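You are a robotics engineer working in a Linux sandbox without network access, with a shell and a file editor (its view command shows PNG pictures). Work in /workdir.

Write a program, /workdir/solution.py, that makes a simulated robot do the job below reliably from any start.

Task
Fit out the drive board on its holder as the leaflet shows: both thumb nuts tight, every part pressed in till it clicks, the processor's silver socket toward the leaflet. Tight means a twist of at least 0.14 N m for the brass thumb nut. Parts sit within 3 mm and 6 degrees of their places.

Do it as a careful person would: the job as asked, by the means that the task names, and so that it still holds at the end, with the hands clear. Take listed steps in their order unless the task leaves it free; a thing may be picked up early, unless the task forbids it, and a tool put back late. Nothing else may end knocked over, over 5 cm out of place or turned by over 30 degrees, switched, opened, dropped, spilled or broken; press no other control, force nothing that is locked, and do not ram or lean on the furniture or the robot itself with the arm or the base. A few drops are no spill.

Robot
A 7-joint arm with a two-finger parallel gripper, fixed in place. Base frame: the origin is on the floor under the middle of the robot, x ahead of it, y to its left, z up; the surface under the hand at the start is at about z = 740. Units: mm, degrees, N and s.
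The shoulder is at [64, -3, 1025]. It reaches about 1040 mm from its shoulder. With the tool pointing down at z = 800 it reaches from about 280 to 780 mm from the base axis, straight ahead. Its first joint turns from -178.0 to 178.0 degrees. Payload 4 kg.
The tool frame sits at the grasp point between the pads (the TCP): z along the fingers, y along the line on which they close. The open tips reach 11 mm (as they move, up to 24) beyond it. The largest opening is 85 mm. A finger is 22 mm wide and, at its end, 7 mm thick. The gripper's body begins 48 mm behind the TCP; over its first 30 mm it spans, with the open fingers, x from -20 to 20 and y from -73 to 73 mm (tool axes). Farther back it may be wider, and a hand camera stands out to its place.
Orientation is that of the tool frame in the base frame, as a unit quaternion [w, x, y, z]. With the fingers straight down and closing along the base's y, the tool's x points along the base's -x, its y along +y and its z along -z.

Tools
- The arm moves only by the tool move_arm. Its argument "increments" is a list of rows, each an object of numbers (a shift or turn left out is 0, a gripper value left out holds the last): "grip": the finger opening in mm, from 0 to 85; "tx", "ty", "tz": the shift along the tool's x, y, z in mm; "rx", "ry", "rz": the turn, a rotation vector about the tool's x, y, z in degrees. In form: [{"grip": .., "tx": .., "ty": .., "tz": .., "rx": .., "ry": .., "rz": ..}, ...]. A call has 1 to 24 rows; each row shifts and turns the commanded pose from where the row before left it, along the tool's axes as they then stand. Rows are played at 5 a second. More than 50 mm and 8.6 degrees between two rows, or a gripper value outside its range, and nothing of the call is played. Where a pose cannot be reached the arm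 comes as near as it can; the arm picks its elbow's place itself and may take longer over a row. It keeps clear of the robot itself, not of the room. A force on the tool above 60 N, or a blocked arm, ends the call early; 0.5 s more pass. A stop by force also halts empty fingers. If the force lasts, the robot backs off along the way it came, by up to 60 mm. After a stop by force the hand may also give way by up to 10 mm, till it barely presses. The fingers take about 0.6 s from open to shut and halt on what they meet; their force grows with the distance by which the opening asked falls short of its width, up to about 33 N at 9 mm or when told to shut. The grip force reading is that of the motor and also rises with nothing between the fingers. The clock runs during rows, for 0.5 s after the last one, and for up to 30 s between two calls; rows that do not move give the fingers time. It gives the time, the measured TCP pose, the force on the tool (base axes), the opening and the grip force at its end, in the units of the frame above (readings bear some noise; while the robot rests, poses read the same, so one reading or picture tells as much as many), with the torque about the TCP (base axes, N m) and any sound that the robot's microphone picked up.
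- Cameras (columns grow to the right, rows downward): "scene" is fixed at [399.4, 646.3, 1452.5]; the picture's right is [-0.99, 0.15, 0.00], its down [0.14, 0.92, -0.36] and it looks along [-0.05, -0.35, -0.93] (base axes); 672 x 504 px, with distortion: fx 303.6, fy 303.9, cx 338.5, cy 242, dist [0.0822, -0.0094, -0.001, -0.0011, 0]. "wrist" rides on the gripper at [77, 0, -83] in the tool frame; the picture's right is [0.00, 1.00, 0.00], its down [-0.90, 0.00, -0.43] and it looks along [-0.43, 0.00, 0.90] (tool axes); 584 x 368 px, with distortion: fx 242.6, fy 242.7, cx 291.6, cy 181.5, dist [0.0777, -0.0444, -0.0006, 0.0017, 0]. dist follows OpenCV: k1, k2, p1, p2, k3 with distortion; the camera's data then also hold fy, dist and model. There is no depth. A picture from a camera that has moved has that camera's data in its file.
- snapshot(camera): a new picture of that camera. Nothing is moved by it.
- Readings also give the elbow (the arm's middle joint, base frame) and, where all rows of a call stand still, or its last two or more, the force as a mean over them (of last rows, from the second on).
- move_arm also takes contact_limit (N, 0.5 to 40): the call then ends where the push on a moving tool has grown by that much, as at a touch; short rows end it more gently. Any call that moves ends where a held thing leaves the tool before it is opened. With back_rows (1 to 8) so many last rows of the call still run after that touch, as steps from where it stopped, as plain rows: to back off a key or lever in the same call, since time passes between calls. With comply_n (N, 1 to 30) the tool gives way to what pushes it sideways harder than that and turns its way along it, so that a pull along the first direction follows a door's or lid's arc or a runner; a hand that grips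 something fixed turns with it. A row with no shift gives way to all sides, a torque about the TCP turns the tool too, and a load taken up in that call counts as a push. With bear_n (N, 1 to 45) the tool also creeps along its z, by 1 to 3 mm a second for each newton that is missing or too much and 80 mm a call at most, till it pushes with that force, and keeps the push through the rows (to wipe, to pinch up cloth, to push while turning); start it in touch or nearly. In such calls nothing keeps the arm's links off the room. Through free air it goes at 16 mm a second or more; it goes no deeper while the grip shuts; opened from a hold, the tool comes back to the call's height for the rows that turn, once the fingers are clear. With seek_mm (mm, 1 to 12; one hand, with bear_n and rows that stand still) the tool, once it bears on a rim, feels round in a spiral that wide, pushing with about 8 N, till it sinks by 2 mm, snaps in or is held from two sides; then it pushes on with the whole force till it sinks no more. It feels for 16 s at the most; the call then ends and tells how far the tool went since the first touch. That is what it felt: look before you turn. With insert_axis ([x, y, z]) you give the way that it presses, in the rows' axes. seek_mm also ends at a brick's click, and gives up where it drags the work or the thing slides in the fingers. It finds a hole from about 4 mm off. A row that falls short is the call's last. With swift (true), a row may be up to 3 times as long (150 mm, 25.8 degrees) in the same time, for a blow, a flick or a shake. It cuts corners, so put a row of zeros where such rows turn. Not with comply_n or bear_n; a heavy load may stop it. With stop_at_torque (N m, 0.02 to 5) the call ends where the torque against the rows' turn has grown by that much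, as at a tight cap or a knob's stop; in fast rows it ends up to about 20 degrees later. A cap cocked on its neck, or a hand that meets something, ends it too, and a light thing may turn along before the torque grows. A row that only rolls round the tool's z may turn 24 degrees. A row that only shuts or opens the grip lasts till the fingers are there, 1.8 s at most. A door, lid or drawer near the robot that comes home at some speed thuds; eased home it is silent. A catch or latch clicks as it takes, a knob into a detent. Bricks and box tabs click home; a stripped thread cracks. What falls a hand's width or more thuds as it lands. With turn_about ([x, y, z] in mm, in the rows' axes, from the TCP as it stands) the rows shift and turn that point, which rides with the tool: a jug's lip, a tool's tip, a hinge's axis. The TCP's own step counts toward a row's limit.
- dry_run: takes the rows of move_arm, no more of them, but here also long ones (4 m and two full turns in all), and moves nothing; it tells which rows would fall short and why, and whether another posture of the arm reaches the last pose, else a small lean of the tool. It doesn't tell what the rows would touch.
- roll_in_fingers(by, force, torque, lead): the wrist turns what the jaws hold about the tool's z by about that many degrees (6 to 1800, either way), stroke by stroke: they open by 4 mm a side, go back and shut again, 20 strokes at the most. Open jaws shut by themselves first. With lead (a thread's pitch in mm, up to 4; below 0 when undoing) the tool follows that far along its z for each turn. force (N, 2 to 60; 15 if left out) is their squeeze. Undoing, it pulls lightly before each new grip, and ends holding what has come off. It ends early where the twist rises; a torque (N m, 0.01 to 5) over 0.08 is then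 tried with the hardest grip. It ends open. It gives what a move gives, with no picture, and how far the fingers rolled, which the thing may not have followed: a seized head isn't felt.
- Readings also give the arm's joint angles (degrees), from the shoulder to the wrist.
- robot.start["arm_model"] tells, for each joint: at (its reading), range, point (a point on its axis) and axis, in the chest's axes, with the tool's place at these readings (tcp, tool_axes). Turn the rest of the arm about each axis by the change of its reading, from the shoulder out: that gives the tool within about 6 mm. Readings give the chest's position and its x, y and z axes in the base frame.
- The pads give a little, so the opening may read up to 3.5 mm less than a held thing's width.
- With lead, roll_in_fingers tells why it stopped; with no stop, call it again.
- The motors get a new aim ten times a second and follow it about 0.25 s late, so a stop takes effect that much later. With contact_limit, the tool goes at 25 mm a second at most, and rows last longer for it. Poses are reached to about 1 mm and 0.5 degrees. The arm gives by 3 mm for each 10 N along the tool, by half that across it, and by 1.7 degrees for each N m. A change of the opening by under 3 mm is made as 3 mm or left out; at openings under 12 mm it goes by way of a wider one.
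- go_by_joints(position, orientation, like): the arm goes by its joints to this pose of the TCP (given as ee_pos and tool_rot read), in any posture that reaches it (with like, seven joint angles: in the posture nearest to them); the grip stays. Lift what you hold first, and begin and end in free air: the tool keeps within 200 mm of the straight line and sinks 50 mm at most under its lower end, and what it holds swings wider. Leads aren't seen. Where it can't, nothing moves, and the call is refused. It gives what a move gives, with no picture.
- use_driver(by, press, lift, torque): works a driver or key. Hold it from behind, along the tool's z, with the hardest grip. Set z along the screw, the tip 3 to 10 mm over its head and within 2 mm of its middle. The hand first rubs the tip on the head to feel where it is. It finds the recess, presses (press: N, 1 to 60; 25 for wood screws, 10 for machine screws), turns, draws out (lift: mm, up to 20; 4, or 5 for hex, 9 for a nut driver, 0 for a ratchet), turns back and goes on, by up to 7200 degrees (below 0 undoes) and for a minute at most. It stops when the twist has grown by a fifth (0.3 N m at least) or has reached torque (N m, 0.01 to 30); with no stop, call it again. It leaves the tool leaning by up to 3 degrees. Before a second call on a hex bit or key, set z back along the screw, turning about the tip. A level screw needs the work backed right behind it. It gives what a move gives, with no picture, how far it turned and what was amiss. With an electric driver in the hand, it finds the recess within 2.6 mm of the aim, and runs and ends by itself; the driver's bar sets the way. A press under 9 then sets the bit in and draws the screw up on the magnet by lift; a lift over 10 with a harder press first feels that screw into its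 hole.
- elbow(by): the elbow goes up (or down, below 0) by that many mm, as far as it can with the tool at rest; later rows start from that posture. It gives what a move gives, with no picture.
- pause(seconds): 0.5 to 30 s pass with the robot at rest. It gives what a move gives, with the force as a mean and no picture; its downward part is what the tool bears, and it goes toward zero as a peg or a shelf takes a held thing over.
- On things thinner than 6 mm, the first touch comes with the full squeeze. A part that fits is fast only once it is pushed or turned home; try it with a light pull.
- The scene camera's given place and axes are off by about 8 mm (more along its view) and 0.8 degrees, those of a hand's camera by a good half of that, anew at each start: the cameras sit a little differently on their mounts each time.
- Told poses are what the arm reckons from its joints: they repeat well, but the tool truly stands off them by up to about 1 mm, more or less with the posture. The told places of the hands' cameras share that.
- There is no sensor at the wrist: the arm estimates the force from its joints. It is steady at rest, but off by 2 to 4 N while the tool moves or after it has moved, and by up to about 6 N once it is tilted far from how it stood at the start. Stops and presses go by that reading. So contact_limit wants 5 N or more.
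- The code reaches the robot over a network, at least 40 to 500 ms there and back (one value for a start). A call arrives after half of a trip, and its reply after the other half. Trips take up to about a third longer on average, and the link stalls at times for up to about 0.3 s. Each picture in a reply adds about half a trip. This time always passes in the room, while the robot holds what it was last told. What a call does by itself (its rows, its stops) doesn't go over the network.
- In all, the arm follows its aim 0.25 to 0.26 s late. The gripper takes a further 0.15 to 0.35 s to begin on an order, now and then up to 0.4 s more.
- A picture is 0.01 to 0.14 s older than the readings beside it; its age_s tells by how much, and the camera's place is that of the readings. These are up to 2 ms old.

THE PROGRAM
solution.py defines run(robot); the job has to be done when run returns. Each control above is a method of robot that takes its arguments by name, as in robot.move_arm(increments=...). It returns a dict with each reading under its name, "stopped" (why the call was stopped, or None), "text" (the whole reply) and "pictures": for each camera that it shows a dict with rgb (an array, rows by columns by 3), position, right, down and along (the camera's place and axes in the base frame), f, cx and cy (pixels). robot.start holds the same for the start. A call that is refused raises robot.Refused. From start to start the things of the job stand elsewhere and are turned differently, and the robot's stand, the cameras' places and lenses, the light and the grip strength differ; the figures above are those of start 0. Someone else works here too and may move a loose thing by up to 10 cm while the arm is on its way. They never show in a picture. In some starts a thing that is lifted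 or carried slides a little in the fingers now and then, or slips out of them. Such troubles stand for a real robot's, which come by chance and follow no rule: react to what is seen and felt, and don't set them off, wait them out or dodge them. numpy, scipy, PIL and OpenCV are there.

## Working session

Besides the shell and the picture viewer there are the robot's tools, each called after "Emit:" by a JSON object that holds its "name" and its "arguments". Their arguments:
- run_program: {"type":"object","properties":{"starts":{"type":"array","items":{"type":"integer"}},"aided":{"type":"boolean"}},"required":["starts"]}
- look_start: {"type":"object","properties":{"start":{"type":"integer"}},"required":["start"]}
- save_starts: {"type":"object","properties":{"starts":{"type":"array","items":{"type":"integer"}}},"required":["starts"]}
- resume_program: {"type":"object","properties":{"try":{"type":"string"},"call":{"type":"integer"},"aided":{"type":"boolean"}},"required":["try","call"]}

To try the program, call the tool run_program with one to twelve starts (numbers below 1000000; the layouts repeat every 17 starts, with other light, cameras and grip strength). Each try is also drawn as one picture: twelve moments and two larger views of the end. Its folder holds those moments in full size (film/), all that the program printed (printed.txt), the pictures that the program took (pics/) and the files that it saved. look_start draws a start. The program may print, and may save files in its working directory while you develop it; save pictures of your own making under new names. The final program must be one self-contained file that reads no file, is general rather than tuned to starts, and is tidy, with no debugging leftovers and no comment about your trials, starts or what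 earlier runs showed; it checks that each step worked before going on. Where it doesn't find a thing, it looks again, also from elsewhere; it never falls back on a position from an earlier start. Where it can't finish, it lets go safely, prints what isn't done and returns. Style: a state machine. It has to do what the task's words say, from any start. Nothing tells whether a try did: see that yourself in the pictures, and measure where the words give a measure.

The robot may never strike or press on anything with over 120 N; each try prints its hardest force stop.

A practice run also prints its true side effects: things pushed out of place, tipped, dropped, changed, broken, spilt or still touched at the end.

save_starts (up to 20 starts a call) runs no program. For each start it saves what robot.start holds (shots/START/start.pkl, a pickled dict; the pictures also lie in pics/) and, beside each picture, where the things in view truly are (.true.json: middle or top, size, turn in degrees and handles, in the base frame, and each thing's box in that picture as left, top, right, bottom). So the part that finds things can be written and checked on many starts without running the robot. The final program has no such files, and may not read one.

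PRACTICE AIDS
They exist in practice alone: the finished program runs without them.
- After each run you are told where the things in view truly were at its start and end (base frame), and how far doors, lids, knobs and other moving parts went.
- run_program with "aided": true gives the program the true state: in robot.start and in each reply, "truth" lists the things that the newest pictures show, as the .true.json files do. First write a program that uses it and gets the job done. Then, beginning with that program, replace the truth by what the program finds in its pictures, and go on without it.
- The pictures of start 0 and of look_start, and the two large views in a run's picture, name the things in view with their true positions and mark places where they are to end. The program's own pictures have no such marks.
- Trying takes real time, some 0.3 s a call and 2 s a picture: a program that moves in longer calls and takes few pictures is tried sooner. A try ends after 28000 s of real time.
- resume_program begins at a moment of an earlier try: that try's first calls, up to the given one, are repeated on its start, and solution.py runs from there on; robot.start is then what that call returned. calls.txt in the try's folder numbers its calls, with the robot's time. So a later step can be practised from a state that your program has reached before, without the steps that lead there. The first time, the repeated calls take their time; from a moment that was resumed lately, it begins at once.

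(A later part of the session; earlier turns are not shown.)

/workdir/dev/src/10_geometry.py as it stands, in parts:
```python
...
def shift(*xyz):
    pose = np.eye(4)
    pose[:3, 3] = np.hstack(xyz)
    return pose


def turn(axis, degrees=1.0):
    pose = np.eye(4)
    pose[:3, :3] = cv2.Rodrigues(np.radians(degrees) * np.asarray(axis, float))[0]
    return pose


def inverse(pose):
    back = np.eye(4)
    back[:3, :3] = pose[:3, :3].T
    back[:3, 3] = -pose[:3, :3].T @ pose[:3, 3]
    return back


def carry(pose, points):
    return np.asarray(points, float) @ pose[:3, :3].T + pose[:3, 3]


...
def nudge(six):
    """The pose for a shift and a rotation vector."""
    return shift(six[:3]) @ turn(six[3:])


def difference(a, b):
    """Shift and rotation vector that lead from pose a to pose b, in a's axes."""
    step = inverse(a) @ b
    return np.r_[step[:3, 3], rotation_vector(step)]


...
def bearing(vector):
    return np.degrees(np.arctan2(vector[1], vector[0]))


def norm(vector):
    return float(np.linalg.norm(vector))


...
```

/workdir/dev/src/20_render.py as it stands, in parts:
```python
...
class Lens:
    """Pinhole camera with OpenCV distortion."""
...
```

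View /workdir/dev/a.png

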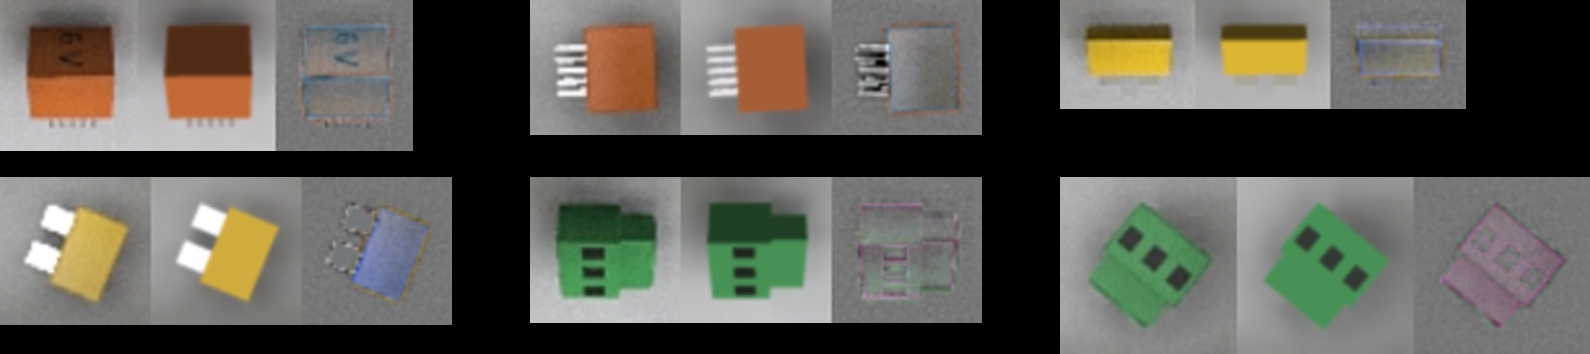

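View /workdir/dev/b.png

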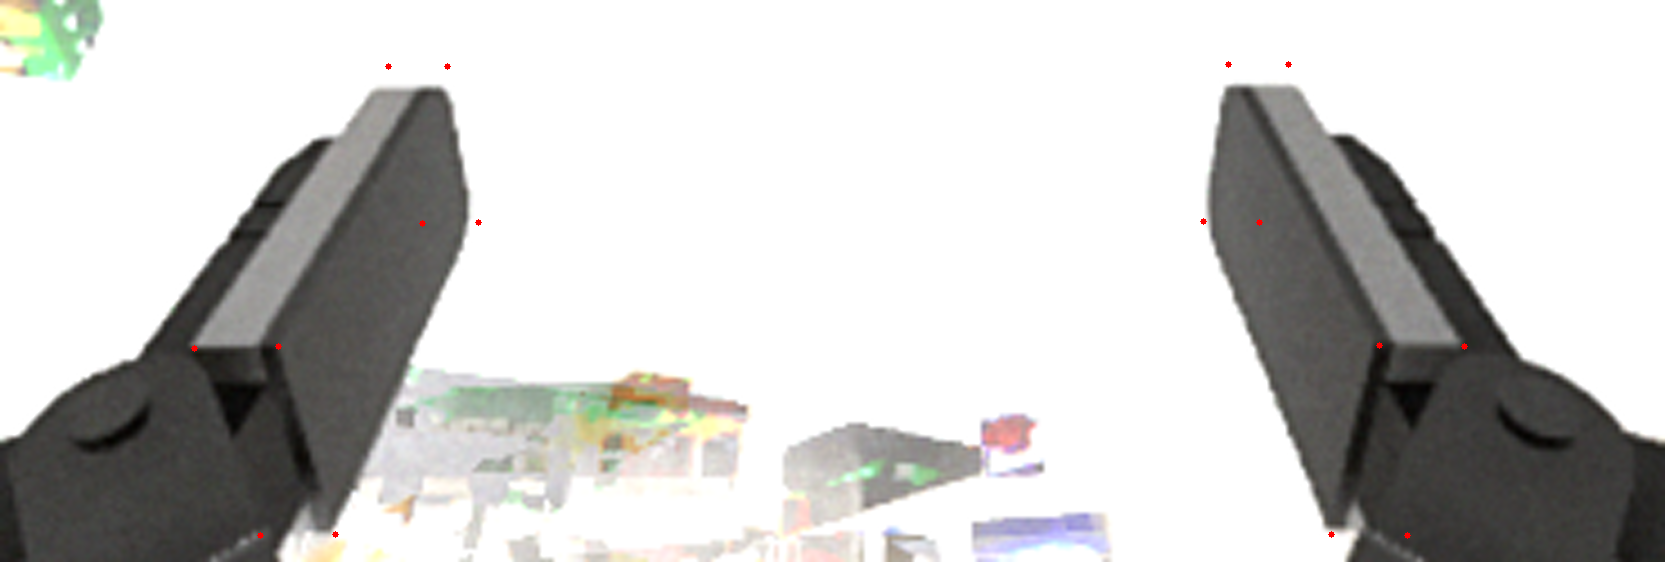

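```bash
cd /workdir/dev; cat > src/40_arm.py <<'EOF'
# ---------------------------------------------------------------------------
# The arm
# ---------------------------------------------------------------------------

class Kinematics:
    """The arm with its elbow up and its third joint at zero."""

    def __init__(self, start):
        model = start["arm_model"]
        points = np.array(model["point"], float)
        self.shoulder = np.array([*points[0, :2], points[1, 2]]) + start["chest position"]
        self.upper, self.fore = norm(points[3] - points[1]), norm(points[5] - points[3])
        self.hand = norm(model["tcp"] - points[5])

    def joints(self, pose):
        """Joint angles for a tool pose, or None where it is out of comfortable reach."""
        wrist = pose[:3, 3] - self.hand * pose[:3, 2] - self.shoulder
        span = norm(wrist)
        if not 280 < span < self.upper + self.fore - 6:
            return None
        elbow = np.arccos((span ** 2 - self.upper ** 2 - self.fore ** 2) / (2 * self.upper * self.fore))
        lean = np.arctan2(np.hypot(*wrist[:2]), wrist[2]) - np.arctan2(self.fore * np.sin(elbow),
                                                                       self.upper + self.fore * np.cos(elbow))
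        swing, lean, elbow = bearing(wrist), np.degrees(lean), np.degrees(elbow)
        rest = (turn(Z, swing) @ turn(Y, lean + elbow)).T @ pose @ turn(Z, 180)
        twist, bend = -bearing(rest[:2, 2]), np.degrees(np.arccos(np.clip(rest[2, 2], -1, 1)))
        roll = -bearing([-rest[2, 0], rest[2, 1]])
        if not (12 < bend < 112 and abs(twist) < 135 and abs(roll) < 160):
            return None
        return np.array([swing, lean, 0.0, elbow, twist, bend, roll])

    def pose(self, joints):
        swing, lean, _, elbow, twist, bend, roll = joints
        return (shift(self.shoulder) @ turn(Z, swing) @ turn(Y, lean) @ shift(0, 0, self.upper) @ turn(Y, elbow)
                @ shift(0, 0, self.fore) @ turn(Z, -twist) @ turn(Y, bend) @ turn(Z, 180 - roll) @ shift(0, 0, self.hand))

    def sweep(self, start, end):
        """Tool poses along the even change from one set of joint angles to another."""
        count = int(np.abs(end - start).max() / 5) + 2
        return [self.pose(joints) for joints in np.linspace(start, end, count)]


def downward(position, heading, lean=0.0):
    """Fingers down with the camera toward heading; a positive lean tips the fingertips away from the camera's side."""
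    return shift(position) @ turn(Z, heading) @ turn(X, 180) @ turn(Y, -lean)


def tip_reach(opening):
    """How far the fingertips reach beyond the TCP."""
    return np.sqrt(57.5 ** 2 - (opening / 2 - 5.5) ** 2) - 33


class Arm:
    """The robot's controls, with the commanded pose (aim) and the last readings."""

    def __init__(self, robot):
        self.robot = robot
        self.kinematics = Kinematics(robot.start)
        self.take(robot.start)
        self.aim = self.pose

    def take(self, reply):
        w, *xyz = reply["tool_rot"]
        self.pose = shift(reply["ee_pos"])
        self.pose[:3, :3] = Rotation.from_quat([*xyz, w]).as_matrix()
        self.reply = reply
        self.opening, self.force = reply["gripper_width"], np.array(reply["force"], float)
        self.angles = np.array(reply["joint angles"], float)
        return reply

    def play(self, rows, **options):
        """Plays rows; returns whether they all ran."""
        for first in range(0, len(rows), 24):
            if self.take(self.robot.move_arm(increments=rows[first:first + 24], **options))["stopped"]:
                self.aim = self.pose
                return False
        return True

    def follow(self, poses, step=45.0, opening=None, **options):
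        """Moves through the poses along straight lines; returns whether it got to the last."""
        rows = []
        for pose in poses:
            gap = difference(self.aim, pose)
            count = int(max(norm(gap[:3]) / step, norm(gap[3:]) / 8.0)) + 1
            start = self.aim
            for share in np.arange(1, count + 1) / count:
                here = start @ nudge(gap * share)
                rows.append(dict(zip(("tx", "ty", "tz", "rx", "ry", "rz"), map(float, difference(self.aim, here)))))
                self.aim = here
        if opening is not None:
            rows[0]["grip"] = float(opening)
        return self.play(rows, **options)

    def move(self, pose, **options):
        return self.follow([pose], **options)

    def grip(self, opening):
        self.play([{"grip": float(opening)}])

    def settle(self, pose, tolerance=0.3, tries=5):
        """Moves to a pose and works the joints' sticking out of the error."""
        self.move(pose)
        for _ in range(tries):
            error = difference(self.pose, pose)
            if norm(error[:2]) < tolerance and norm(error[3:]) < 1.5 * tolerance:
                break
            self.move(self.aim @ nudge(0.7 * error))

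    def by_joints(self, pose):
        *xyz, w = Rotation.from_matrix(pose[:3, :3]).as_quat()
        self.take(self.robot.go_by_joints(position=pose[:3, 3].tolist(), orientation=[float(v) for v in (w, *xyz)],
                                          like=self.kinematics.joints(pose).tolist()))
        self.aim = self.pose if self.reply["stopped"] else pose


EOF
cat > build.sh <<'EOF'
#!/bin/bash
cd /workdir/dev; cat src/*.py "$@" > ../solution.py; python3 -m py_compile ../solution.py
EOF
chmod +x build.sh
cat > x0.py <<'EOF'
import pickle
np.set_printoptions(suppress=True,precision=2,linewidth=170)
def say(a,tag,full=False):
    r=a.reply
    extra=[l for l in r['text'].split('\n') if not l.startswith(('t:','ee_pos','tool_rot','force','torque','gripper_w','grip_f','joint','elbow','chest'))]
    print(tag,'t',r['t'],r['ee_pos'],'e',difference(a.aim,a.pose),'F',r['force'],'T',r['torque'],'w',r['gripper_width'],r['grip_force'],extra,[k for k in r if k not in KEYS])
KEYS={'stopped','text','t','ee_pos','tool_rot','force','torque','gripper_width','grip_force','joint angles','elbow','chest position','chest axes','pictures','truth'}
def snap(a,name):
    r=a.robot.snapshot(camera='wrist'); p=dict(r['pictures']['wrist']); p['ee_pos']=a.reply['ee_pos']; p['tool_rot']=a.reply['tool_rot']; p['w']=a.opening; p['truth']=r.get('truth')
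    pickle.dump(p,open(name+'.pkl','wb')); cv2.imwrite(name+'.png',p['rgb'][:,:,::-1]); return p
def tr(p,name): return [(t['centre'],t['yaw'],t['tilt']) for t in p['truth'] if name in t['name']]
def travel(a,pose,**k):
    q0=a.kinematics.joints(a.aim); q1=a.kinematics.joints(pose)
    assert q1 is not None,'unreachable'
    if q0 is None: a.by_joints(pose)
    else: a.follow(a.kinematics.sweep(q0,q1)[1:],**k)
def raised(p,h): return shift(0,0,h)@p
NOM=shift(76.8,0,-83.3)@turn(Y,-25.5)@turn(Z,90)
MOUNT0=shift(3.29,2.99,-5.88)@NOM@turn([-0.13,-0.18,0.17])
def told_cam(p):
    R=np.array([p['right'],p['down'],p['along']],float).T; u,_,vt=np.linalg.svd(R)
    T=np.eye(4); T[:3,:3]=u@vt; T[:3,3]=p['position']; return T
def lens_of(p,d=(-0.29,-0.79,-1.08)):
    l=Lens(p); l.focal=l.focal+d[0]; l.centre=l.centre+d[1:3]; return l
H0=shift(569.5,195.7,740.3)@turn(Z,-90)
EOF
cat > x1.py <<'EOF'
def run(robot):
    a=Arm(robot); K=a.kinematics
    print(K.shoulder,K.upper,K.fore,K.hand,K.joints(a.pose),a.angles)
    B=shift(565.6,505.6,741.6)@turn(Z,-118.6)
    c=carry(B,[7,0,8+tip_reach(16)])
    G=downward(c,-118.6+90)
    travel(a,raised(G,100),opening=32); say(a,'above'); print(K.joints(a.pose),a.angles); snap(a,'b0')
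    a.settle(G); say(a,'at'); a.grip(0); say(a,'grip'); snap(a,'b1')
    hold=inverse(G)@B
    a.move(raised(G,70),step=20); say(a,'lift'); p=snap(a,'b2')
    T=H0@shift(0,0,18.5)@inverse(hold)
    travel(a,raised(T,50)); say(a,'over'); p=snap(a,'b3')
    lens=lens_of(p); im=p['rgb'].astype(np.float32)/160
    a.settle(raised(T,16),tolerance=0.2); say(a,'hover'); p=snap(a,'b4'); print(tr(p,'drive board'))
    a.move(raised(T,-1),contact_limit=6); say(a,'down'); p=snap(a,'b5'); print(tr(p,'drive board'))
    a.play([{}]*3,bear_n=8,seek_mm=3); say(a,'seek'); p=snap(a,'b6'); print(tr(p,'drive board'))
    a.aim=a.pose; a.grip(32); a.move(raised(a.pose,80)); p=snap(a,'b7'); print(tr(p,'drive board'))
EOF
./build.sh x0.py x1.py
```

```text
(no output)
```

Emit:
{"name": "run_program", "arguments": {"starts": [0], "aided": true}}

```text
start 0: the program ran to its end; ended at 49 s after 24 calls; force stops 0; side effects: none; picture: runs/007_start0/film.png
truly, at the start (base frame, mm): green drive board middle [566.0, 505.0, 754.0], turned -119.0 degrees; brass thumb nut middle [700.0, 376.0, 747.0], turned 135.0 degrees; brass thumb nut middle [422.0, 102.0, 747.0], turned -146.0 degrees; blue processor module middle [446.0, 322.0, 747.0], turned -7.0 degrees; red motor driver middle [600.0, -82.0, 747.0], turned 89.0 degrees; purple motor driver middle [343.0, 4.0, 747.0], turned 10.0 degrees; white motor driver middle [767.0, -50.0, 747.0], turned 148.0 degrees; orange relay middle [435.0, 178.0, 748.0], turned 92.0 degrees; round buzzer middle [645.0, 256.0, 749.0], turned 141.0 degrees; yellow fuse middle [604.0, 44.0, 742.0], turned 67.0 degrees; green terminal block middle [579.0, 333.0, 746.0], turned -114.0 degrees; green terminal block middle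 [521.0, 21.0, 746.0], turned 51.0 degrees; grey speed knob middle [639.0, -82.0, 748.0], turned 28.0 degrees
truly, at the end (base frame, mm): green drive board middle [570.0, 195.0, 772.0], turned -90.0 degrees; brass thumb nut middle [700.0, 376.0, 747.0], turned 135.0 degrees; brass thumb nut middle [422.0, 102.0, 747.0], turned -146.0 degrees; blue processor module middle [446.0, 322.0, 747.0], turned -7.0 degrees; red motor driver middle [600.0, -82.0, 747.0], turned 89.0 degrees; purple motor driver middle [343.0, 4.0, 747.0], turned 10.0 degrees; orange relay middle [435.0, 178.0, 748.0], turned 92.0 degrees; round buzzer middle [645.0, 256.0, 749.0], turned 141.0 degrees; yellow fuse middle [604.0, 44.0, 742.0], turned 67.0 degrees; green terminal block middle [579.0, 333.0, 746.0], turned -114.0 degrees; green terminal block middle [521.0, 21.0, 746.0], turned 51.0 degrees; grey speed knob middle [639.0, -82.0, 748.0], turned 28.0 degrees; grey fuse stand middle [690.0, 120.0, 744.0], turned -90.0 degrees; board leaflet middle [871.0, 194.0, 873.0], turned -87.0 degrees; small gripper middle [515.0, -155.0, 801.0], turned -90.0 degrees; wooden gripper stand middle [515.0, -155.0, 786.0], turned -90.0 degrees
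[  60.    -0.1 1024.9] 420.78985253924554 314.4764856074298 309.5000161550884 [ 54.77  17.2    0.    91.32  -0.    71.48 125.23] [ 54.6  17.2  -0.1  91.3   0.1  71.5 125.3]
above t 9.4 [562.1, 500.2, 874.3] e [-0.49 -0.58 -0.25  0.08 -0.14  0.11] F [2.2, 1.5, -0.9] T [-0.22, 0.32, 0.09] w 31.6 0.2 [] ["joints allow a turn about the tool's z of"]
[ 44.83  69.58   0.    18.22  -0.16  92.16 -73.55] [ 49.6  69.9  34.   19.4 -31.8  93.8 -67.6]
at t 11.4 [562.2, 499.4, 773.9] e [-0.02  0.07  0.15  0.    0.   -0.11] F [1.2, 1.1, 0.3] T [-0.11, 0.12, 0.02] w 31.6 0.0 [] ["joints allow a turn about the tool's z of"]
grip t 12.8 [562.2, 499.3, 774.2] e [ 0.03  0.16 -0.15  0.   -0.    0.  ] F [2.0, -0.1, -0.9] T [0.06, 0.25, 0.01] w 15.5 32.8 ['mean force: [1.69, 0.2, 0.52]'] ['mean force', "joints allow a turn about the tool's z of"]
lift t 14.9 [562.9, 499.3, 844.3] e [ 0.65 -0.18 -0.25  0.   -0.    0.  ] F [0.4, 3.0, -1.9] T [-0.35, -0.09, -0.02] w 15.5 32.5 [] ["joints allow a turn about the tool's z of"]
over t 18.6 [569.8, 188.4, 841.5] e [ 0.3   0.3  -0.25  0.23  0.11  0.  ] F [1.8, 1.1, -1.8] T [-0.28, 0.25, -0.01] w 15.5 32.3 [] ["joints allow a turn about the tool's z of"]
hover t 25.2 [569.2, 188.9, 807.9] e [ 0.19  0.36 -0.43  0.19  0.    0.16] F [2.1, -0.9, -0.7] T [0.1, 0.24, -0.11] w 15.5 33.2 [] ["joints allow a turn about the tool's z of"]
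[([570.0, 196.0, 780.0], -90.0, 2)]
down t 27.1 [569.8, 188.3, 800.3] e [0. 0. 0. 0. 0. 0.] F [2.7, 0.0, -0.5] T [-0.14, 0.3, -0.03] w 15.5 32.9 ["stopped in row 1: the force on the tool changed by as much as was asked; the commanded pose now lies on the row's line, as far along as the tool got"] ["joints allow a turn about the tool's z of", 'stopped in row 1']
[([571.0, 196.0, 773.0], -90.0, 1)]
seek t 45.0 [569.1, 187.6, 798.4] e [-0.7   0.7   1.9   0.11 -0.34  1.03] F [-6.3, 5.9, 7.4] T [-0.17, -0.01, 0.46] w 16.1 33.3 ['mean force: [1.53, -0.45, 5.84]', 'the tool went since the first touch: [-0.4, -0.8, -1.0]'] ['mean force', "joints allow a turn about the tool's z of", 'the tool went since the first touch']
[([570.0, 195.0, 772.0], -90.0, 0)]
[([570.0, 195.0, 772.0], -90.0, 0)]
```

```bash
cd /workdir; ls; ls dev dev/src runs; wc -l dev/src/* dev/*.py; cat dev/build.sh
```

```text
__pycache__
dev
pics
runs
shots
solution.py
start0
dev:
a.png
b.png
boardposes.pkl
build.sh
cal0.pkl
crops.py
e1.py
e2.py
e3.py
explib.py
geo.py
lib.py
m0.png
m1.png
m2.png
mont.py
q1.py
q2.py
q3.py
q4.py
q5.py
q6.py
q7.py
src
x0.py
x1.py

dev/src:
10_geometry.py
20_render.py
30_fit.py
40_arm.py

runs:
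002_start1
003_start0
004_start0
005_start0
007_start0
   77 dev/src/10_geometry.py
  158 dev/src/20_render.py
  173 dev/src/30_fit.py
  115 dev/src/40_arm.py
    6 dev/crops.py
   22 dev/e1.py
   30 dev/e2.py
   21 dev/e3.py
   63 dev/explib.py
   19 dev/geo.py
   55 dev/lib.py
    7 dev/mont.py
    6 dev/q1.py
   29 dev/q2.py
   52 dev/q3.py
   30 dev/q4.py
   19 dev/q5.py
   37 dev/q6.py
   47 dev/q7.py
   25 dev/x0.py
   17 dev/x1.py
 1008 total
#!/bin/bash
cd /workdir/dev; cat src/*.py "$@" > ../solution.py; python3 -m py_compile ../solution.py
```

```bash
cd /workdir/dev; cat src/10_geometry.py src/20_render.py
```

```text
import itertools
from collections import namedtuple

import cv2
import numpy as np
from scipy.optimize import least_squares
from scipy.spatial import cKDTree
from scipy.spatial.transform import Rotation

# ---------------------------------------------------------------------------
# Geometry. Poses are 4 x 4 matrices; lengths are in mm and angles in degrees.
# ---------------------------------------------------------------------------

X, Y, Z = np.eye(3)


def shift(*xyz):
    pose = np.eye(4)
    pose[:3, 3] = np.hstack(xyz)
    return pose


def turn(axis, degrees=1.0):
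    pose = np.eye(4)
    pose[:3, :3] = cv2.Rodrigues(np.radians(degrees) * np.asarray(axis, float))[0]
    return pose


def inverse(pose):
    back = np.eye(4)
    back[:3, :3] = pose[:3, :3].T
    back[:3, 3] = -pose[:3, :3].T @ pose[:3, 3]
    return back


def carry(pose, points):
    return np.asarray(points, float) @ pose[:3, :3].T + pose[:3, 3]


def placed(pose, position):
    """The orientation of pose at another position."""
    moved = pose.copy()
    moved[:3, 3] = position
    return moved


def rotation_vector(pose):
    return Rotation.from_matrix(pose[:3, :3]).as_rotvec(degrees=True)


def nudge(six):
    """The pose for a shift and a rotation vector."""
    return shift(six[:3]) @ turn(six[3:])


def difference(a, b):
    """Shift and rotation vector that lead from pose a to pose b, in a's axes."""
    step = inverse(a) @ b
    return np.r_[step[:3, 3], rotation_vector(step)]


def wrap(degrees):
    return (degrees + 180.0) % 360.0 - 180.0


def bearing(vector):
    return np.degrees(np.arctan2(vector[1], vector[0]))


def norm(vector):
    return float(np.linalg.norm(vector))


def unit(vector):
    return np.asarray(vector, float) / norm(vector)


# ---------------------------------------------------------------------------
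# Pictures, and shapes drawn into them
# ---------------------------------------------------------------------------

class Lens:
    """Pinhole camera with OpenCV distortion."""

    def __init__(self, picture):
        self.focal = np.array([picture["f"], picture.get("fy", picture["f"])], float)
        self.centre = np.array([picture["cx"], picture["cy"]], float)
        self.dist = np.array(picture.get("dist", np.zeros(5)), float)
        self.height, self.width = picture["rgb"].shape[:2]

    def project(self, points):
        """Pixels of points in the camera's frame; points out of sight land outside the picture."""
        flat = points[..., :2] / np.maximum(points[..., 2:], 1.0)
        x, y = flat[..., 0], flat[..., 1]
        k1, k2, p1, p2, k3 = self.dist
        r2 = np.minimum(x * x + y * y, 2.2)
        radial = 1 + r2 * (k1 + r2 * (k2 + r2 * k3))
        cross = 2 * np.clip(x * y, -2, 2)
        u = x * radial + p1 * cross + p2 * (r2 + 2 * np.minimum(x * x, 2.2))
        v = y * radial + p2 * cross + p1 * (r2 + 2 * np.minimum(y * y, 2.2))
        return np.stack([u, v], -1) * self.focal + self.centre

    def rays(self, pixels):
        matrix = np.array([[self.focal[0], 0, self.centre[0]], [0, self.focal[1], self.centre[1]], [0, 0, 1]])
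        flat = cv2.undistortPoints(np.asarray(pixels, float).reshape(-1, 1, 2), matrix, self.dist).reshape(-1, 2)
        return np.c_[flat, np.ones(len(flat))]


def box(material, x, y, z):
    """A solid between the given limits; one number stands for a width about zero."""
    (x0, x1), (y0, y1) = [(-a / 2, a / 2) if np.isscalar(a) else sorted(a) for a in (x, y)]
    return material, np.array([[x0, y0], [x1, y0], [x1, y1], [x0, y1]], float), z


def disc(material, diameter, z, at=(0, 0), sides=16, phase=0.0):
    angles = np.radians(phase) + np.arange(sides) * 2 * np.pi / sides
    return material, np.c_[np.cos(angles), np.sin(angles)] * diameter / 2 + at, z


class Shape:
    """Upright convex prisms. Faces of one material that look the same way share a paint."""

    def __init__(self, solids):
        corners, planes, self.faces, self.paints, self.owner, self.first, self.materials = [], [], [], [], [], [], []
        known = {}
        for index, (material, outline, (low, high)) in enumerate(solids):
            base, n = len(corners), len(outline)
            self.first.append(base)
            corners += [(x, y, z) for z in (low, high) for x, y in outline]
            faces = [(range(n), -Z, -low, "under"), (range(n, 2 * n), Z, high, "top")]
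            for i in range(n):
                j = (i + 1) % n
                normal = unit([outline[j][1] - outline[i][1], outline[i][0] - outline[j][0], 0])
                sector = int(np.floor(bearing(normal) / 45 + 0.51)) % 8
                faces.append(((i, j, j + n, i + n), normal, normal[:2] @ outline[i], sector))
            for ring, normal, offset, side in faces:
                if (material, side) not in known:
                    known[material, side] = len(self.materials)
                    self.materials.append(material)
                self.faces.append(base + np.array(ring))
                self.paints.append(known[material, side])
                self.owner.append(index)
                planes.append([*normal, offset])
        self.corners, self.planes = np.array(corners, float), np.array(planes, float)
        self.owner = np.array(self.owner)
        self.low, self.high = self.corners.min(0), self.corners.max(0)
        self.middle = (self.low + self.high) / 2


def drawing_order(bodies):
    """The faces of (shape, pose in the camera's frame) pairs that face the camera, the farthest first."""
    corners, planes, owners, firsts, faces, paints = [], [], [], [], [], []
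    n_corners = n_solids = n_paints = 0
    for shape, pose in bodies:
        normals = shape.planes[:, :3] @ pose[:3, :3].T
        corners.append(carry(pose, shape.corners))
        planes.append(np.c_[normals, shape.planes[:, 3] + normals @ pose[:3, 3]])
        owners.append(shape.owner + n_solids)
        firsts += [n_corners + first for first in shape.first]
        faces += [n_corners + ring for ring in shape.faces]
        paints += [1 + n_paints + paint for paint in shape.paints]
        n_corners += len(shape.corners)
        n_solids += len(shape.first)
        n_paints += len(shape.materials)
    corners, planes, owners = np.vstack(corners), np.vstack(planes), np.hstack(owners)
    facing = planes[:, 3] < 0
    gaps = np.minimum.reduceat(planes[:, :3] @ corners.T, firsts, axis=1) - planes[:, 3:]
    starts = np.searchsorted(owners, np.arange(n_solids))
    ahead = np.maximum.reduceat(np.where(facing[:, None], gaps, -1e6), starts, axis=0)
    behind = np.maximum.reduceat(np.where(facing[:, None], -1e6, gaps), starts, axis=0)
    before = np.maximum(ahead, behind.T)
    hides = (before > before.T) & (before.T < -1e-3)
    waiting, order = np.ones(n_solids, bool), []
    while waiting.any():
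        debts = np.where(waiting, hides[waiting].sum(0), n_solids)
        ready = np.flatnonzero(debts == 0) if debts.min() == 0 else [debts.argmin()]
        order += list(ready)
        waiting[ready] = False
    shown = np.flatnonzero(facing)
    shown = shown[np.argsort(np.argsort(order)[owners[shown]], kind="stable")]
    return [(faces[i], paints[i]) for i in shown], n_paints + 1


class Window:
    """A rectangle of a picture that shapes are drawn into."""

    def __init__(self, lens, pixels, margin, blur, fine=4):
        size = [lens.width, lens.height]
        self.low = np.clip(np.floor(pixels.min(0) - margin), 0, size).astype(int)
        self.high = np.clip(np.ceil(pixels.max(0) + margin), 0, size).astype(int)
        self.width, self.height = self.high - self.low
        self.lens, self.blur, self.fine = lens, blur, fine
        rows, columns = np.arange(self.height * fine) // fine, np.arange(self.width * fine) // fine
        self.index = (rows[:, None] * self.width + columns).ravel()

    def cut(self, image):
        return image[self.low[1]:self.high[1], self.low[0]:self.high[0]]

    def labels(self, bodies, order):
        pixels = self.lens.project(np.vstack([carry(pose, shape.corners) for shape, pose in bodies]))
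        pixels = np.round(np.clip((pixels - self.low + 0.5) * self.fine - 0.5, -2e4, 2e4) * 16).astype(np.int32)
        canvas = np.zeros((self.height * self.fine, self.width * self.fine), np.uint8)
        for ring, paint in order:
            cv2.fillConvexPoly(canvas, pixels[ring], paint, cv2.LINE_8, 4)
        return canvas

    def coverage(self, bodies, order, n_paints):
        """For each pixel, the share that each paint takes of it; paint 0 is the background."""
        counts = np.bincount(self.index * n_paints + self.labels(bodies, order).ravel(),
                             minlength=self.height * self.width * n_paints)
        shares = counts.astype(np.float32).reshape(self.height, self.width, n_paints) / self.fine ** 2
        return cv2.GaussianBlur(shares, (0, 0), self.blur)

    def painted(self, bodies, order, colours, background):
        table = np.zeros((len(colours) + 1, 4), np.float32)
        table[0, 3], table[1:, :3] = 1, colours
        image = cv2.resize(table.take(self.labels(bodies, order), axis=0), (self.width, self.height),
                           interpolation=cv2.INTER_AREA)
        image = cv2.GaussianBlur(image, (0, 0), self.blur)
        return image[..., :3] + image[..., 3:] * background


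def fill_in(image, known, reach):
    """The image with its unknown pixels continued smoothly from the known ones around them."""
    weight = known.astype(np.float32)
    stack = np.dstack([image * weight[..., None], weight])
    spread = cv2.GaussianBlur(stack, (0, 0), reach) + 0.01 * cv2.GaussianBlur(stack, (0, 0), 3 * reach)
    spread += 1e-5 * (stack.mean((0, 1)) + 1e-4)
    return spread[..., :-1] / spread[..., -1:]


def grown(mask, pixels):
    return cv2.distanceTransform((~mask).astype(np.uint8), cv2.DIST_L2, 3) <= pixels
```

```bash
cd /workdir/dev; cat src/30_fit.py src/40_arm.py
```

```text
# ---------------------------------------------------------------------------
# Fitting a shape's pose to pictures
# ---------------------------------------------------------------------------

# Colour against the table's, the range of its shading, and how far its hue may stray.
MATERIALS = {
    "brass": ((0.80, 0.56, 0.14), 0.1, 2.2, 0.15),
    "pin": ((0.75, 0.62, 0.35), 0.2, 2.0, 0.25),
    "steel": ((1.0, 1.0, 1.0), 0.15, 1.9, 0.08),
    "black": ((0.25, 0.25, 0.25), 0.1, 1.9, 0.04),
    "grey": ((0.65, 0.66, 0.68), 0.35, 1.6, 0.05),
    "white": ((1.0, 1.0, 0.98), 0.25, 1.7, 0.06),
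    "red": ((0.85, 0.14, 0.12), 0.25, 1.5, 0.13),
    "purple": ((0.42, 0.17, 0.62), 0.25, 1.7, 0.13),
    "blue": ((0.20, 0.33, 0.75), 0.3, 1.6, 0.2),
    "orange": ((1.15, 0.55, 0.25), 0.35, 1.4, 0.13),
    "yellow": ((1.15, 0.92, 0.2), 0.35, 1.4, 0.16),
    "green": ((0.3, 0.85, 0.42), 0.3, 1.4, 0.13),
    "board": ((0.12, 0.42, 0.2), 0.3, 2.0, 0.2),
    "gold": ((0.95, 0.85, 0.55), 0.4, 1.7, 0.2),
    "rubber": ((0.25, 0.25, 0.25), 0.1, 3.5, 0.05),
}
MISFIT = 0.2

# A picture with the pose of some frame in the camera's frame, and the known bodies (in that frame) that it shows.
Sight = namedtuple("Sight", "image lens eye blur bodies")


class Patch:
    """The part of a sight round a shape, to be compared with drawings of that shape."""

    def __init__(self, sight, shape, pose, margin, fine=4, focus=None):
        self.sight, self.shape = sight, shape
        points = shape.corners if focus is None else focus
        self.window = Window(sight.lens, sight.lens.project(carry(sight.eye @ pose, points)), margin, sight.blur, fine)
        self.usable = min(self.window.width, self.window.height) > margin + 3
        self.image = self.window.cut(sight.image)
        self.others = [(other, sight.eye @ where) for other, where in sight.bodies]
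        names = shape.materials + [name for other, _ in sight.bodies for name in other.materials]
        self.hue = np.array([MATERIALS[name][0] for name in names])
        self.limits = np.array([MATERIALS[name][1:] for name in names]).T
        self.background = None

    def bodies(self, pose):
        return [(self.shape, self.sight.eye @ pose)] + self.others

    def compare(self, pose, gap=None):
        """Draws the shape in the colours that suit the picture best and returns the misfit.

        With gap, the background is taken anew from the pixels that far from the shape."""
        self.order, n_paints = drawing_order(self.bodies(pose))
        shares = self.window.coverage(self.bodies(pose), self.order, n_paints)
        self.cover = shares[..., 1:1 + len(self.shape.materials)].sum(2)
        if gap is not None:
            clear = ~grown(self.cover > 0.5, gap + self.sight.blur) & (shares[..., 0] > 0.97)
            self.background = fill_in(self.image, clear, 1.0 + 0.4 * gap)
        wanted = (self.image - shares[..., :1] * self.background).reshape(-1, 3)
        mix = shares[..., 1:].reshape(len(wanted), -1)
        colours = np.linalg.solve(mix.T @ mix + 0.5 * np.eye(n_paints - 1), mix.T @ wanted + 0.4 * self.hue)
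        shade = np.clip((colours * self.hue).sum(1) / (self.hue ** 2).sum(1), *self.limits[:2])
        stray = colours - shade[:, None] * self.hue
        allowed = np.minimum(1, self.limits[2] / (np.linalg.norm(stray, axis=1) + 1e-6))
        self.colours = shade[:, None] * self.hue + allowed[:, None] * stray
        self.residual = wanted - mix @ self.colours
        self.errors = (self.residual ** 2).sum(1) / MISFIT ** 2
        return float(np.log1p(self.errors).sum())

    def equations(self, pose, neighbours):
        """Normal equations for a step from the last compared pose toward pairs of neighbouring poses."""
        def drawn(where):
            return self.window.painted(self.bodies(where), self.order, self.colours, self.background)
        slopes = np.stack([(drawn(ahead) - drawn(behind)).reshape(-1, 3) / 2 for ahead, behind in neighbours], -1)
        weighted = (slopes / (1 + self.errors[:, None, None])).reshape(-1, len(neighbours)) / MISFIT ** 2
        return weighted.T @ slopes.reshape(-1, len(neighbours)), weighted.T @ self.residual.ravel()


def moved_about(pose, centre, six):
    return shift(centre) @ nudge(six) @ shift(-centre) @ pose


def refine(patches, pose, freedom, gaps, stiffness=0.0):
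    """Gauss-Newton steps along the rows of freedom (shift and turn), one for each background gap.

    Returns the pose and how firmly the pictures hold it along those rows."""
    shape = patches[0].shape
    distance = np.mean([norm(carry(patch.sight.eye @ pose, shape.middle)) for patch in patches])
    pixel = distance / patches[0].sight.lens.focal[0]
    arm = np.radians(norm(shape.high - shape.low) / 3)
    freedom = np.asarray(freedom, float)
    probes = 0.4 * pixel / np.hypot(np.linalg.norm(freedom[:, :3], axis=1), arm * np.linalg.norm(freedom[:, 3:], axis=1))
    springs = np.broadcast_to(stiffness, len(freedom)) * probes ** 2
    gone = np.zeros(len(freedom))
    for index, gap in enumerate(gaps):
        centre = carry(pose, shape.middle)
        neighbours = [(moved_about(pose, centre, row), moved_about(pose, centre, -row))
                      for row in freedom * probes[:, None]]
        firmness, pull = np.diag(springs + 0.05), -springs * gone
        for patch in patches:
            patch.compare(pose, gap)
            matrix, vector = patch.equations(pose, neighbours)
            firmness, pull = firmness + matrix, pull + vector
        step = np.linalg.solve(firmness, pull) * (1.5 if index < len(gaps) - 2 else 1.0)
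        step *= min(1, 5 / (np.abs(step).max() + 1e-9))
        gone += step
        pose = moved_about(pose, centre, (step * probes) @ freedom)
    return pose, firmness / np.outer(probes, probes)


# Points of a body, the pixels they show at, and for each a direction (over its scatter) in which that pixel counts.
Marks = namedtuple("Marks", "points pixels weights")


def joined(many):
    return Marks(*[np.vstack([np.empty((0, width))] + [marks[i] for marks in many]) for i, width in enumerate((3, 2, 2))])


def mark_errors(marks, lens, pose):
    return ((lens.project(carry(pose, marks.points)) - marks.pixels) * marks.weights).sum(1)


def landmark(sight, shape, pose, anchor):
    """Where a small shape shows in the picture, as marks on its anchor."""
    patch = Patch(sight, shape, pose, 9)
    if not patch.usable:
        return joined([])
    found, firmness = refine([patch], pose, np.c_[sight.eye[:2, :3], np.zeros((2, 3))], (3, 2.5, 2, 1.5, 1.5))
    point = carry(sight.eye @ found, anchor)
    values, vectors = np.linalg.eigh(firmness * (point[2] / sight.lens.focal[0]) ** 2)
    return Marks(np.array([anchor] * 2), np.array([sight.lens.project(point)] * 2), (vectors / np.sqrt(0.01 + 1 / values)).T)


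def edge_marks(feature, lens, pose, start, end, outward, search, count, scatter=0.4):
    """Marks along a straight edge, where the feature image rises most on the way outward."""
    points = np.linspace(start, end, count)
    pixels, onward, beyond = [lens.project(carry(pose, points + step)) for step in (0, unit(np.subtract(end, start)), outward)]
    along = (onward - pixels) / (np.linalg.norm(onward - pixels, axis=1, keepdims=True) + 1e-9)
    across = along[:, ::-1] * [1, -1]
    across *= np.sign(((beyond - pixels) * across).sum(1, keepdims=True))
    offsets = np.arange(-search - 2, search + 2.01, 0.5)
    grid = (pixels[:, None, None] + offsets[None, :, None, None] * across[:, None, None]
            + np.arange(-1.5, 1.6)[None, None, :, None] * along[:, None, None]).astype(np.float32)
    samples = cv2.remap(feature, grid.reshape(count, -1, 2), None, cv2.INTER_CUBIC).reshape(count, -1, 4).mean(2)
    rises = np.array([np.convolve(row, [1, 2, 2, 0, -2, -2, -1], "valid") for row in samples]) / 5
    best = rises[:, 1:-1].argmax(1) + 1
    before, peak, after = [rises[np.arange(count), best + i] for i in (-1, 0, 1)]
    found = offsets[3 + best] + 0.25 * (before - after) / np.minimum(before - 2 * peak + after, -1e-6)
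    inside = ((grid > 1) & (grid < [lens.width - 2, lens.height - 2])).all((1, 2, 3))
    good = inside & (peak > 0.08) & (peak >= np.maximum(before, after))
    return Marks(points[good], (pixels + found[:, None] * across)[good], across[good] / scatter)


def outline_marks(feature, lens, pose, size, heights, search, both_rims=True):
    """Marks along the silhouette of a flat rectangular plate."""
    eye = inverse(pose)[:3, 3]
    found = []
    for outward, along in ((X, Y), (-X, Y), (Y, X), (-Y, X)):
        reach, length = abs(outward[:2] @ size) / 2, abs(along[:2] @ size) / 2 - 4
        flank_shows = outward @ eye > reach
        middle = outward * reach + Z * heights[0 if flank_shows and both_rims else 1]
        found.append(edge_marks(feature, lens, pose, middle - along * length, middle + along * length, outward,
                                search, int(length / 3), 1.2 if flank_shows else 0.5))
    return joined(found)


def clear_of_hand(pixels):
    """Whether these pixels of the wrist camera lie beyond the fingers and the gripper's body."""
    return (pixels[..., 1] < 192) & (pixels[..., 1] > 0)


def chosen(marks, keep):
    return Marks(*[column[keep] for column in marks])


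# ---------------------------------------------------------------------------
# The arm
# ---------------------------------------------------------------------------

class Kinematics:
    """The arm with its elbow up and its third joint at zero."""

    def __init__(self, start):
        model = start["arm_model"]
        points = np.array(model["point"], float)
        self.shoulder = np.array([*points[0, :2], points[1, 2]]) + start["chest position"]
        self.upper, self.fore = norm(points[3] - points[1]), norm(points[5] - points[3])
        self.hand = norm(model["tcp"] - points[5])

    def joints(self, pose):
        """Joint angles for a tool pose, or None where it is out of comfortable reach."""
        wrist = pose[:3, 3] - self.hand * pose[:3, 2] - self.shoulder
        span = norm(wrist)
        if not 280 < span < self.upper + self.fore - 6:
            return None
        elbow = np.arccos((span ** 2 - self.upper ** 2 - self.fore ** 2) / (2 * self.upper * self.fore))
        lean = np.arctan2(np.hypot(*wrist[:2]), wrist[2]) - np.arctan2(self.fore * np.sin(elbow),
                                                                       self.upper + self.fore * np.cos(elbow))
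        swing, lean, elbow = bearing(wrist), np.degrees(lean), np.degrees(elbow)
        rest = (turn(Z, swing) @ turn(Y, lean + elbow)).T @ pose @ turn(Z, 180)
        twist, bend = -bearing(rest[:2, 2]), np.degrees(np.arccos(np.clip(rest[2, 2], -1, 1)))
        roll = -bearing([-rest[2, 0], rest[2, 1]])
        if not (12 < bend < 112 and abs(twist) < 135 and abs(roll) < 160):
            return None
        return np.array([swing, lean, 0.0, elbow, twist, bend, roll])

    def pose(self, joints):
        swing, lean, _, elbow, twist, bend, roll = joints
        return (shift(self.shoulder) @ turn(Z, swing) @ turn(Y, lean) @ shift(0, 0, self.upper) @ turn(Y, elbow)
                @ shift(0, 0, self.fore) @ turn(Z, -twist) @ turn(Y, bend) @ turn(Z, 180 - roll) @ shift(0, 0, self.hand))

    def sweep(self, start, end):
        """Tool poses along the even change from one set of joint angles to another."""
        count = int(np.abs(end - start).max() / 5) + 2
        return [self.pose(joints) for joints in np.linspace(start, end, count)]


def downward(position, heading, lean=0.0):
    """Fingers down with the camera toward heading; a positive lean tips the fingertips away from the camera's side."""
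    return shift(position) @ turn(Z, heading) @ turn(X, 180) @ turn(Y, -lean)


def tip_reach(opening):
    """How far the fingertips reach beyond the TCP."""
    return np.sqrt(57.5 ** 2 - (opening / 2 - 5.5) ** 2) - 33


class Arm:
    """The robot's controls, with the commanded pose (aim) and the last readings."""

    def __init__(self, robot):
        self.robot = robot
        self.kinematics = Kinematics(robot.start)
        self.take(robot.start)
        self.aim = self.pose

    def take(self, reply):
        w, *xyz = reply["tool_rot"]
        self.pose = shift(reply["ee_pos"])
        self.pose[:3, :3] = Rotation.from_quat([*xyz, w]).as_matrix()
        self.reply = reply
        self.opening, self.force = reply["gripper_width"], np.array(reply["force"], float)
        self.angles = np.array(reply["joint angles"], float)
        return reply

    def play(self, rows, **options):
        """Plays rows; returns whether they all ran."""
        for first in range(0, len(rows), 24):
            if self.take(self.robot.move_arm(increments=rows[first:first + 24], **options))["stopped"]:
                self.aim = self.pose
                return False
        return True

    def follow(self, poses, step=45.0, opening=None, **options):
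        """Moves through the poses along straight lines; returns whether it got to the last."""
        rows = []
        for pose in poses:
            gap = difference(self.aim, pose)
            count = int(max(norm(gap[:3]) / step, norm(gap[3:]) / 8.0)) + 1
            start = self.aim
            for share in np.arange(1, count + 1) / count:
                here = start @ nudge(gap * share)
                rows.append(dict(zip(("tx", "ty", "tz", "rx", "ry", "rz"), map(float, difference(self.aim, here)))))
                self.aim = here
        if opening is not None:
            rows[0]["grip"] = float(opening)
        return self.play(rows, **options)

    def move(self, pose, **options):
        return self.follow([pose], **options)

    def grip(self, opening):
        self.play([{"grip": float(opening)}])

    def settle(self, pose, tolerance=0.3, tries=5):
        """Moves to a pose and works the joints' sticking out of the error."""
        self.move(pose)
        for _ in range(tries):
            error = difference(self.pose, pose)
            if norm(error[:2]) < tolerance and norm(error[3:]) < 1.5 * tolerance:
                break
            self.move(self.aim @ nudge(0.7 * error))

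    def by_joints(self, pose):
        *xyz, w = Rotation.from_matrix(pose[:3, :3]).as_quat()
        self.take(self.robot.go_by_joints(position=pose[:3, 3].tolist(), orientation=[float(v) for v in (w, *xyz)],
                                          like=self.kinematics.joints(pose).tolist()))
        self.aim = self.pose if self.reply["stopped"] else pose
```

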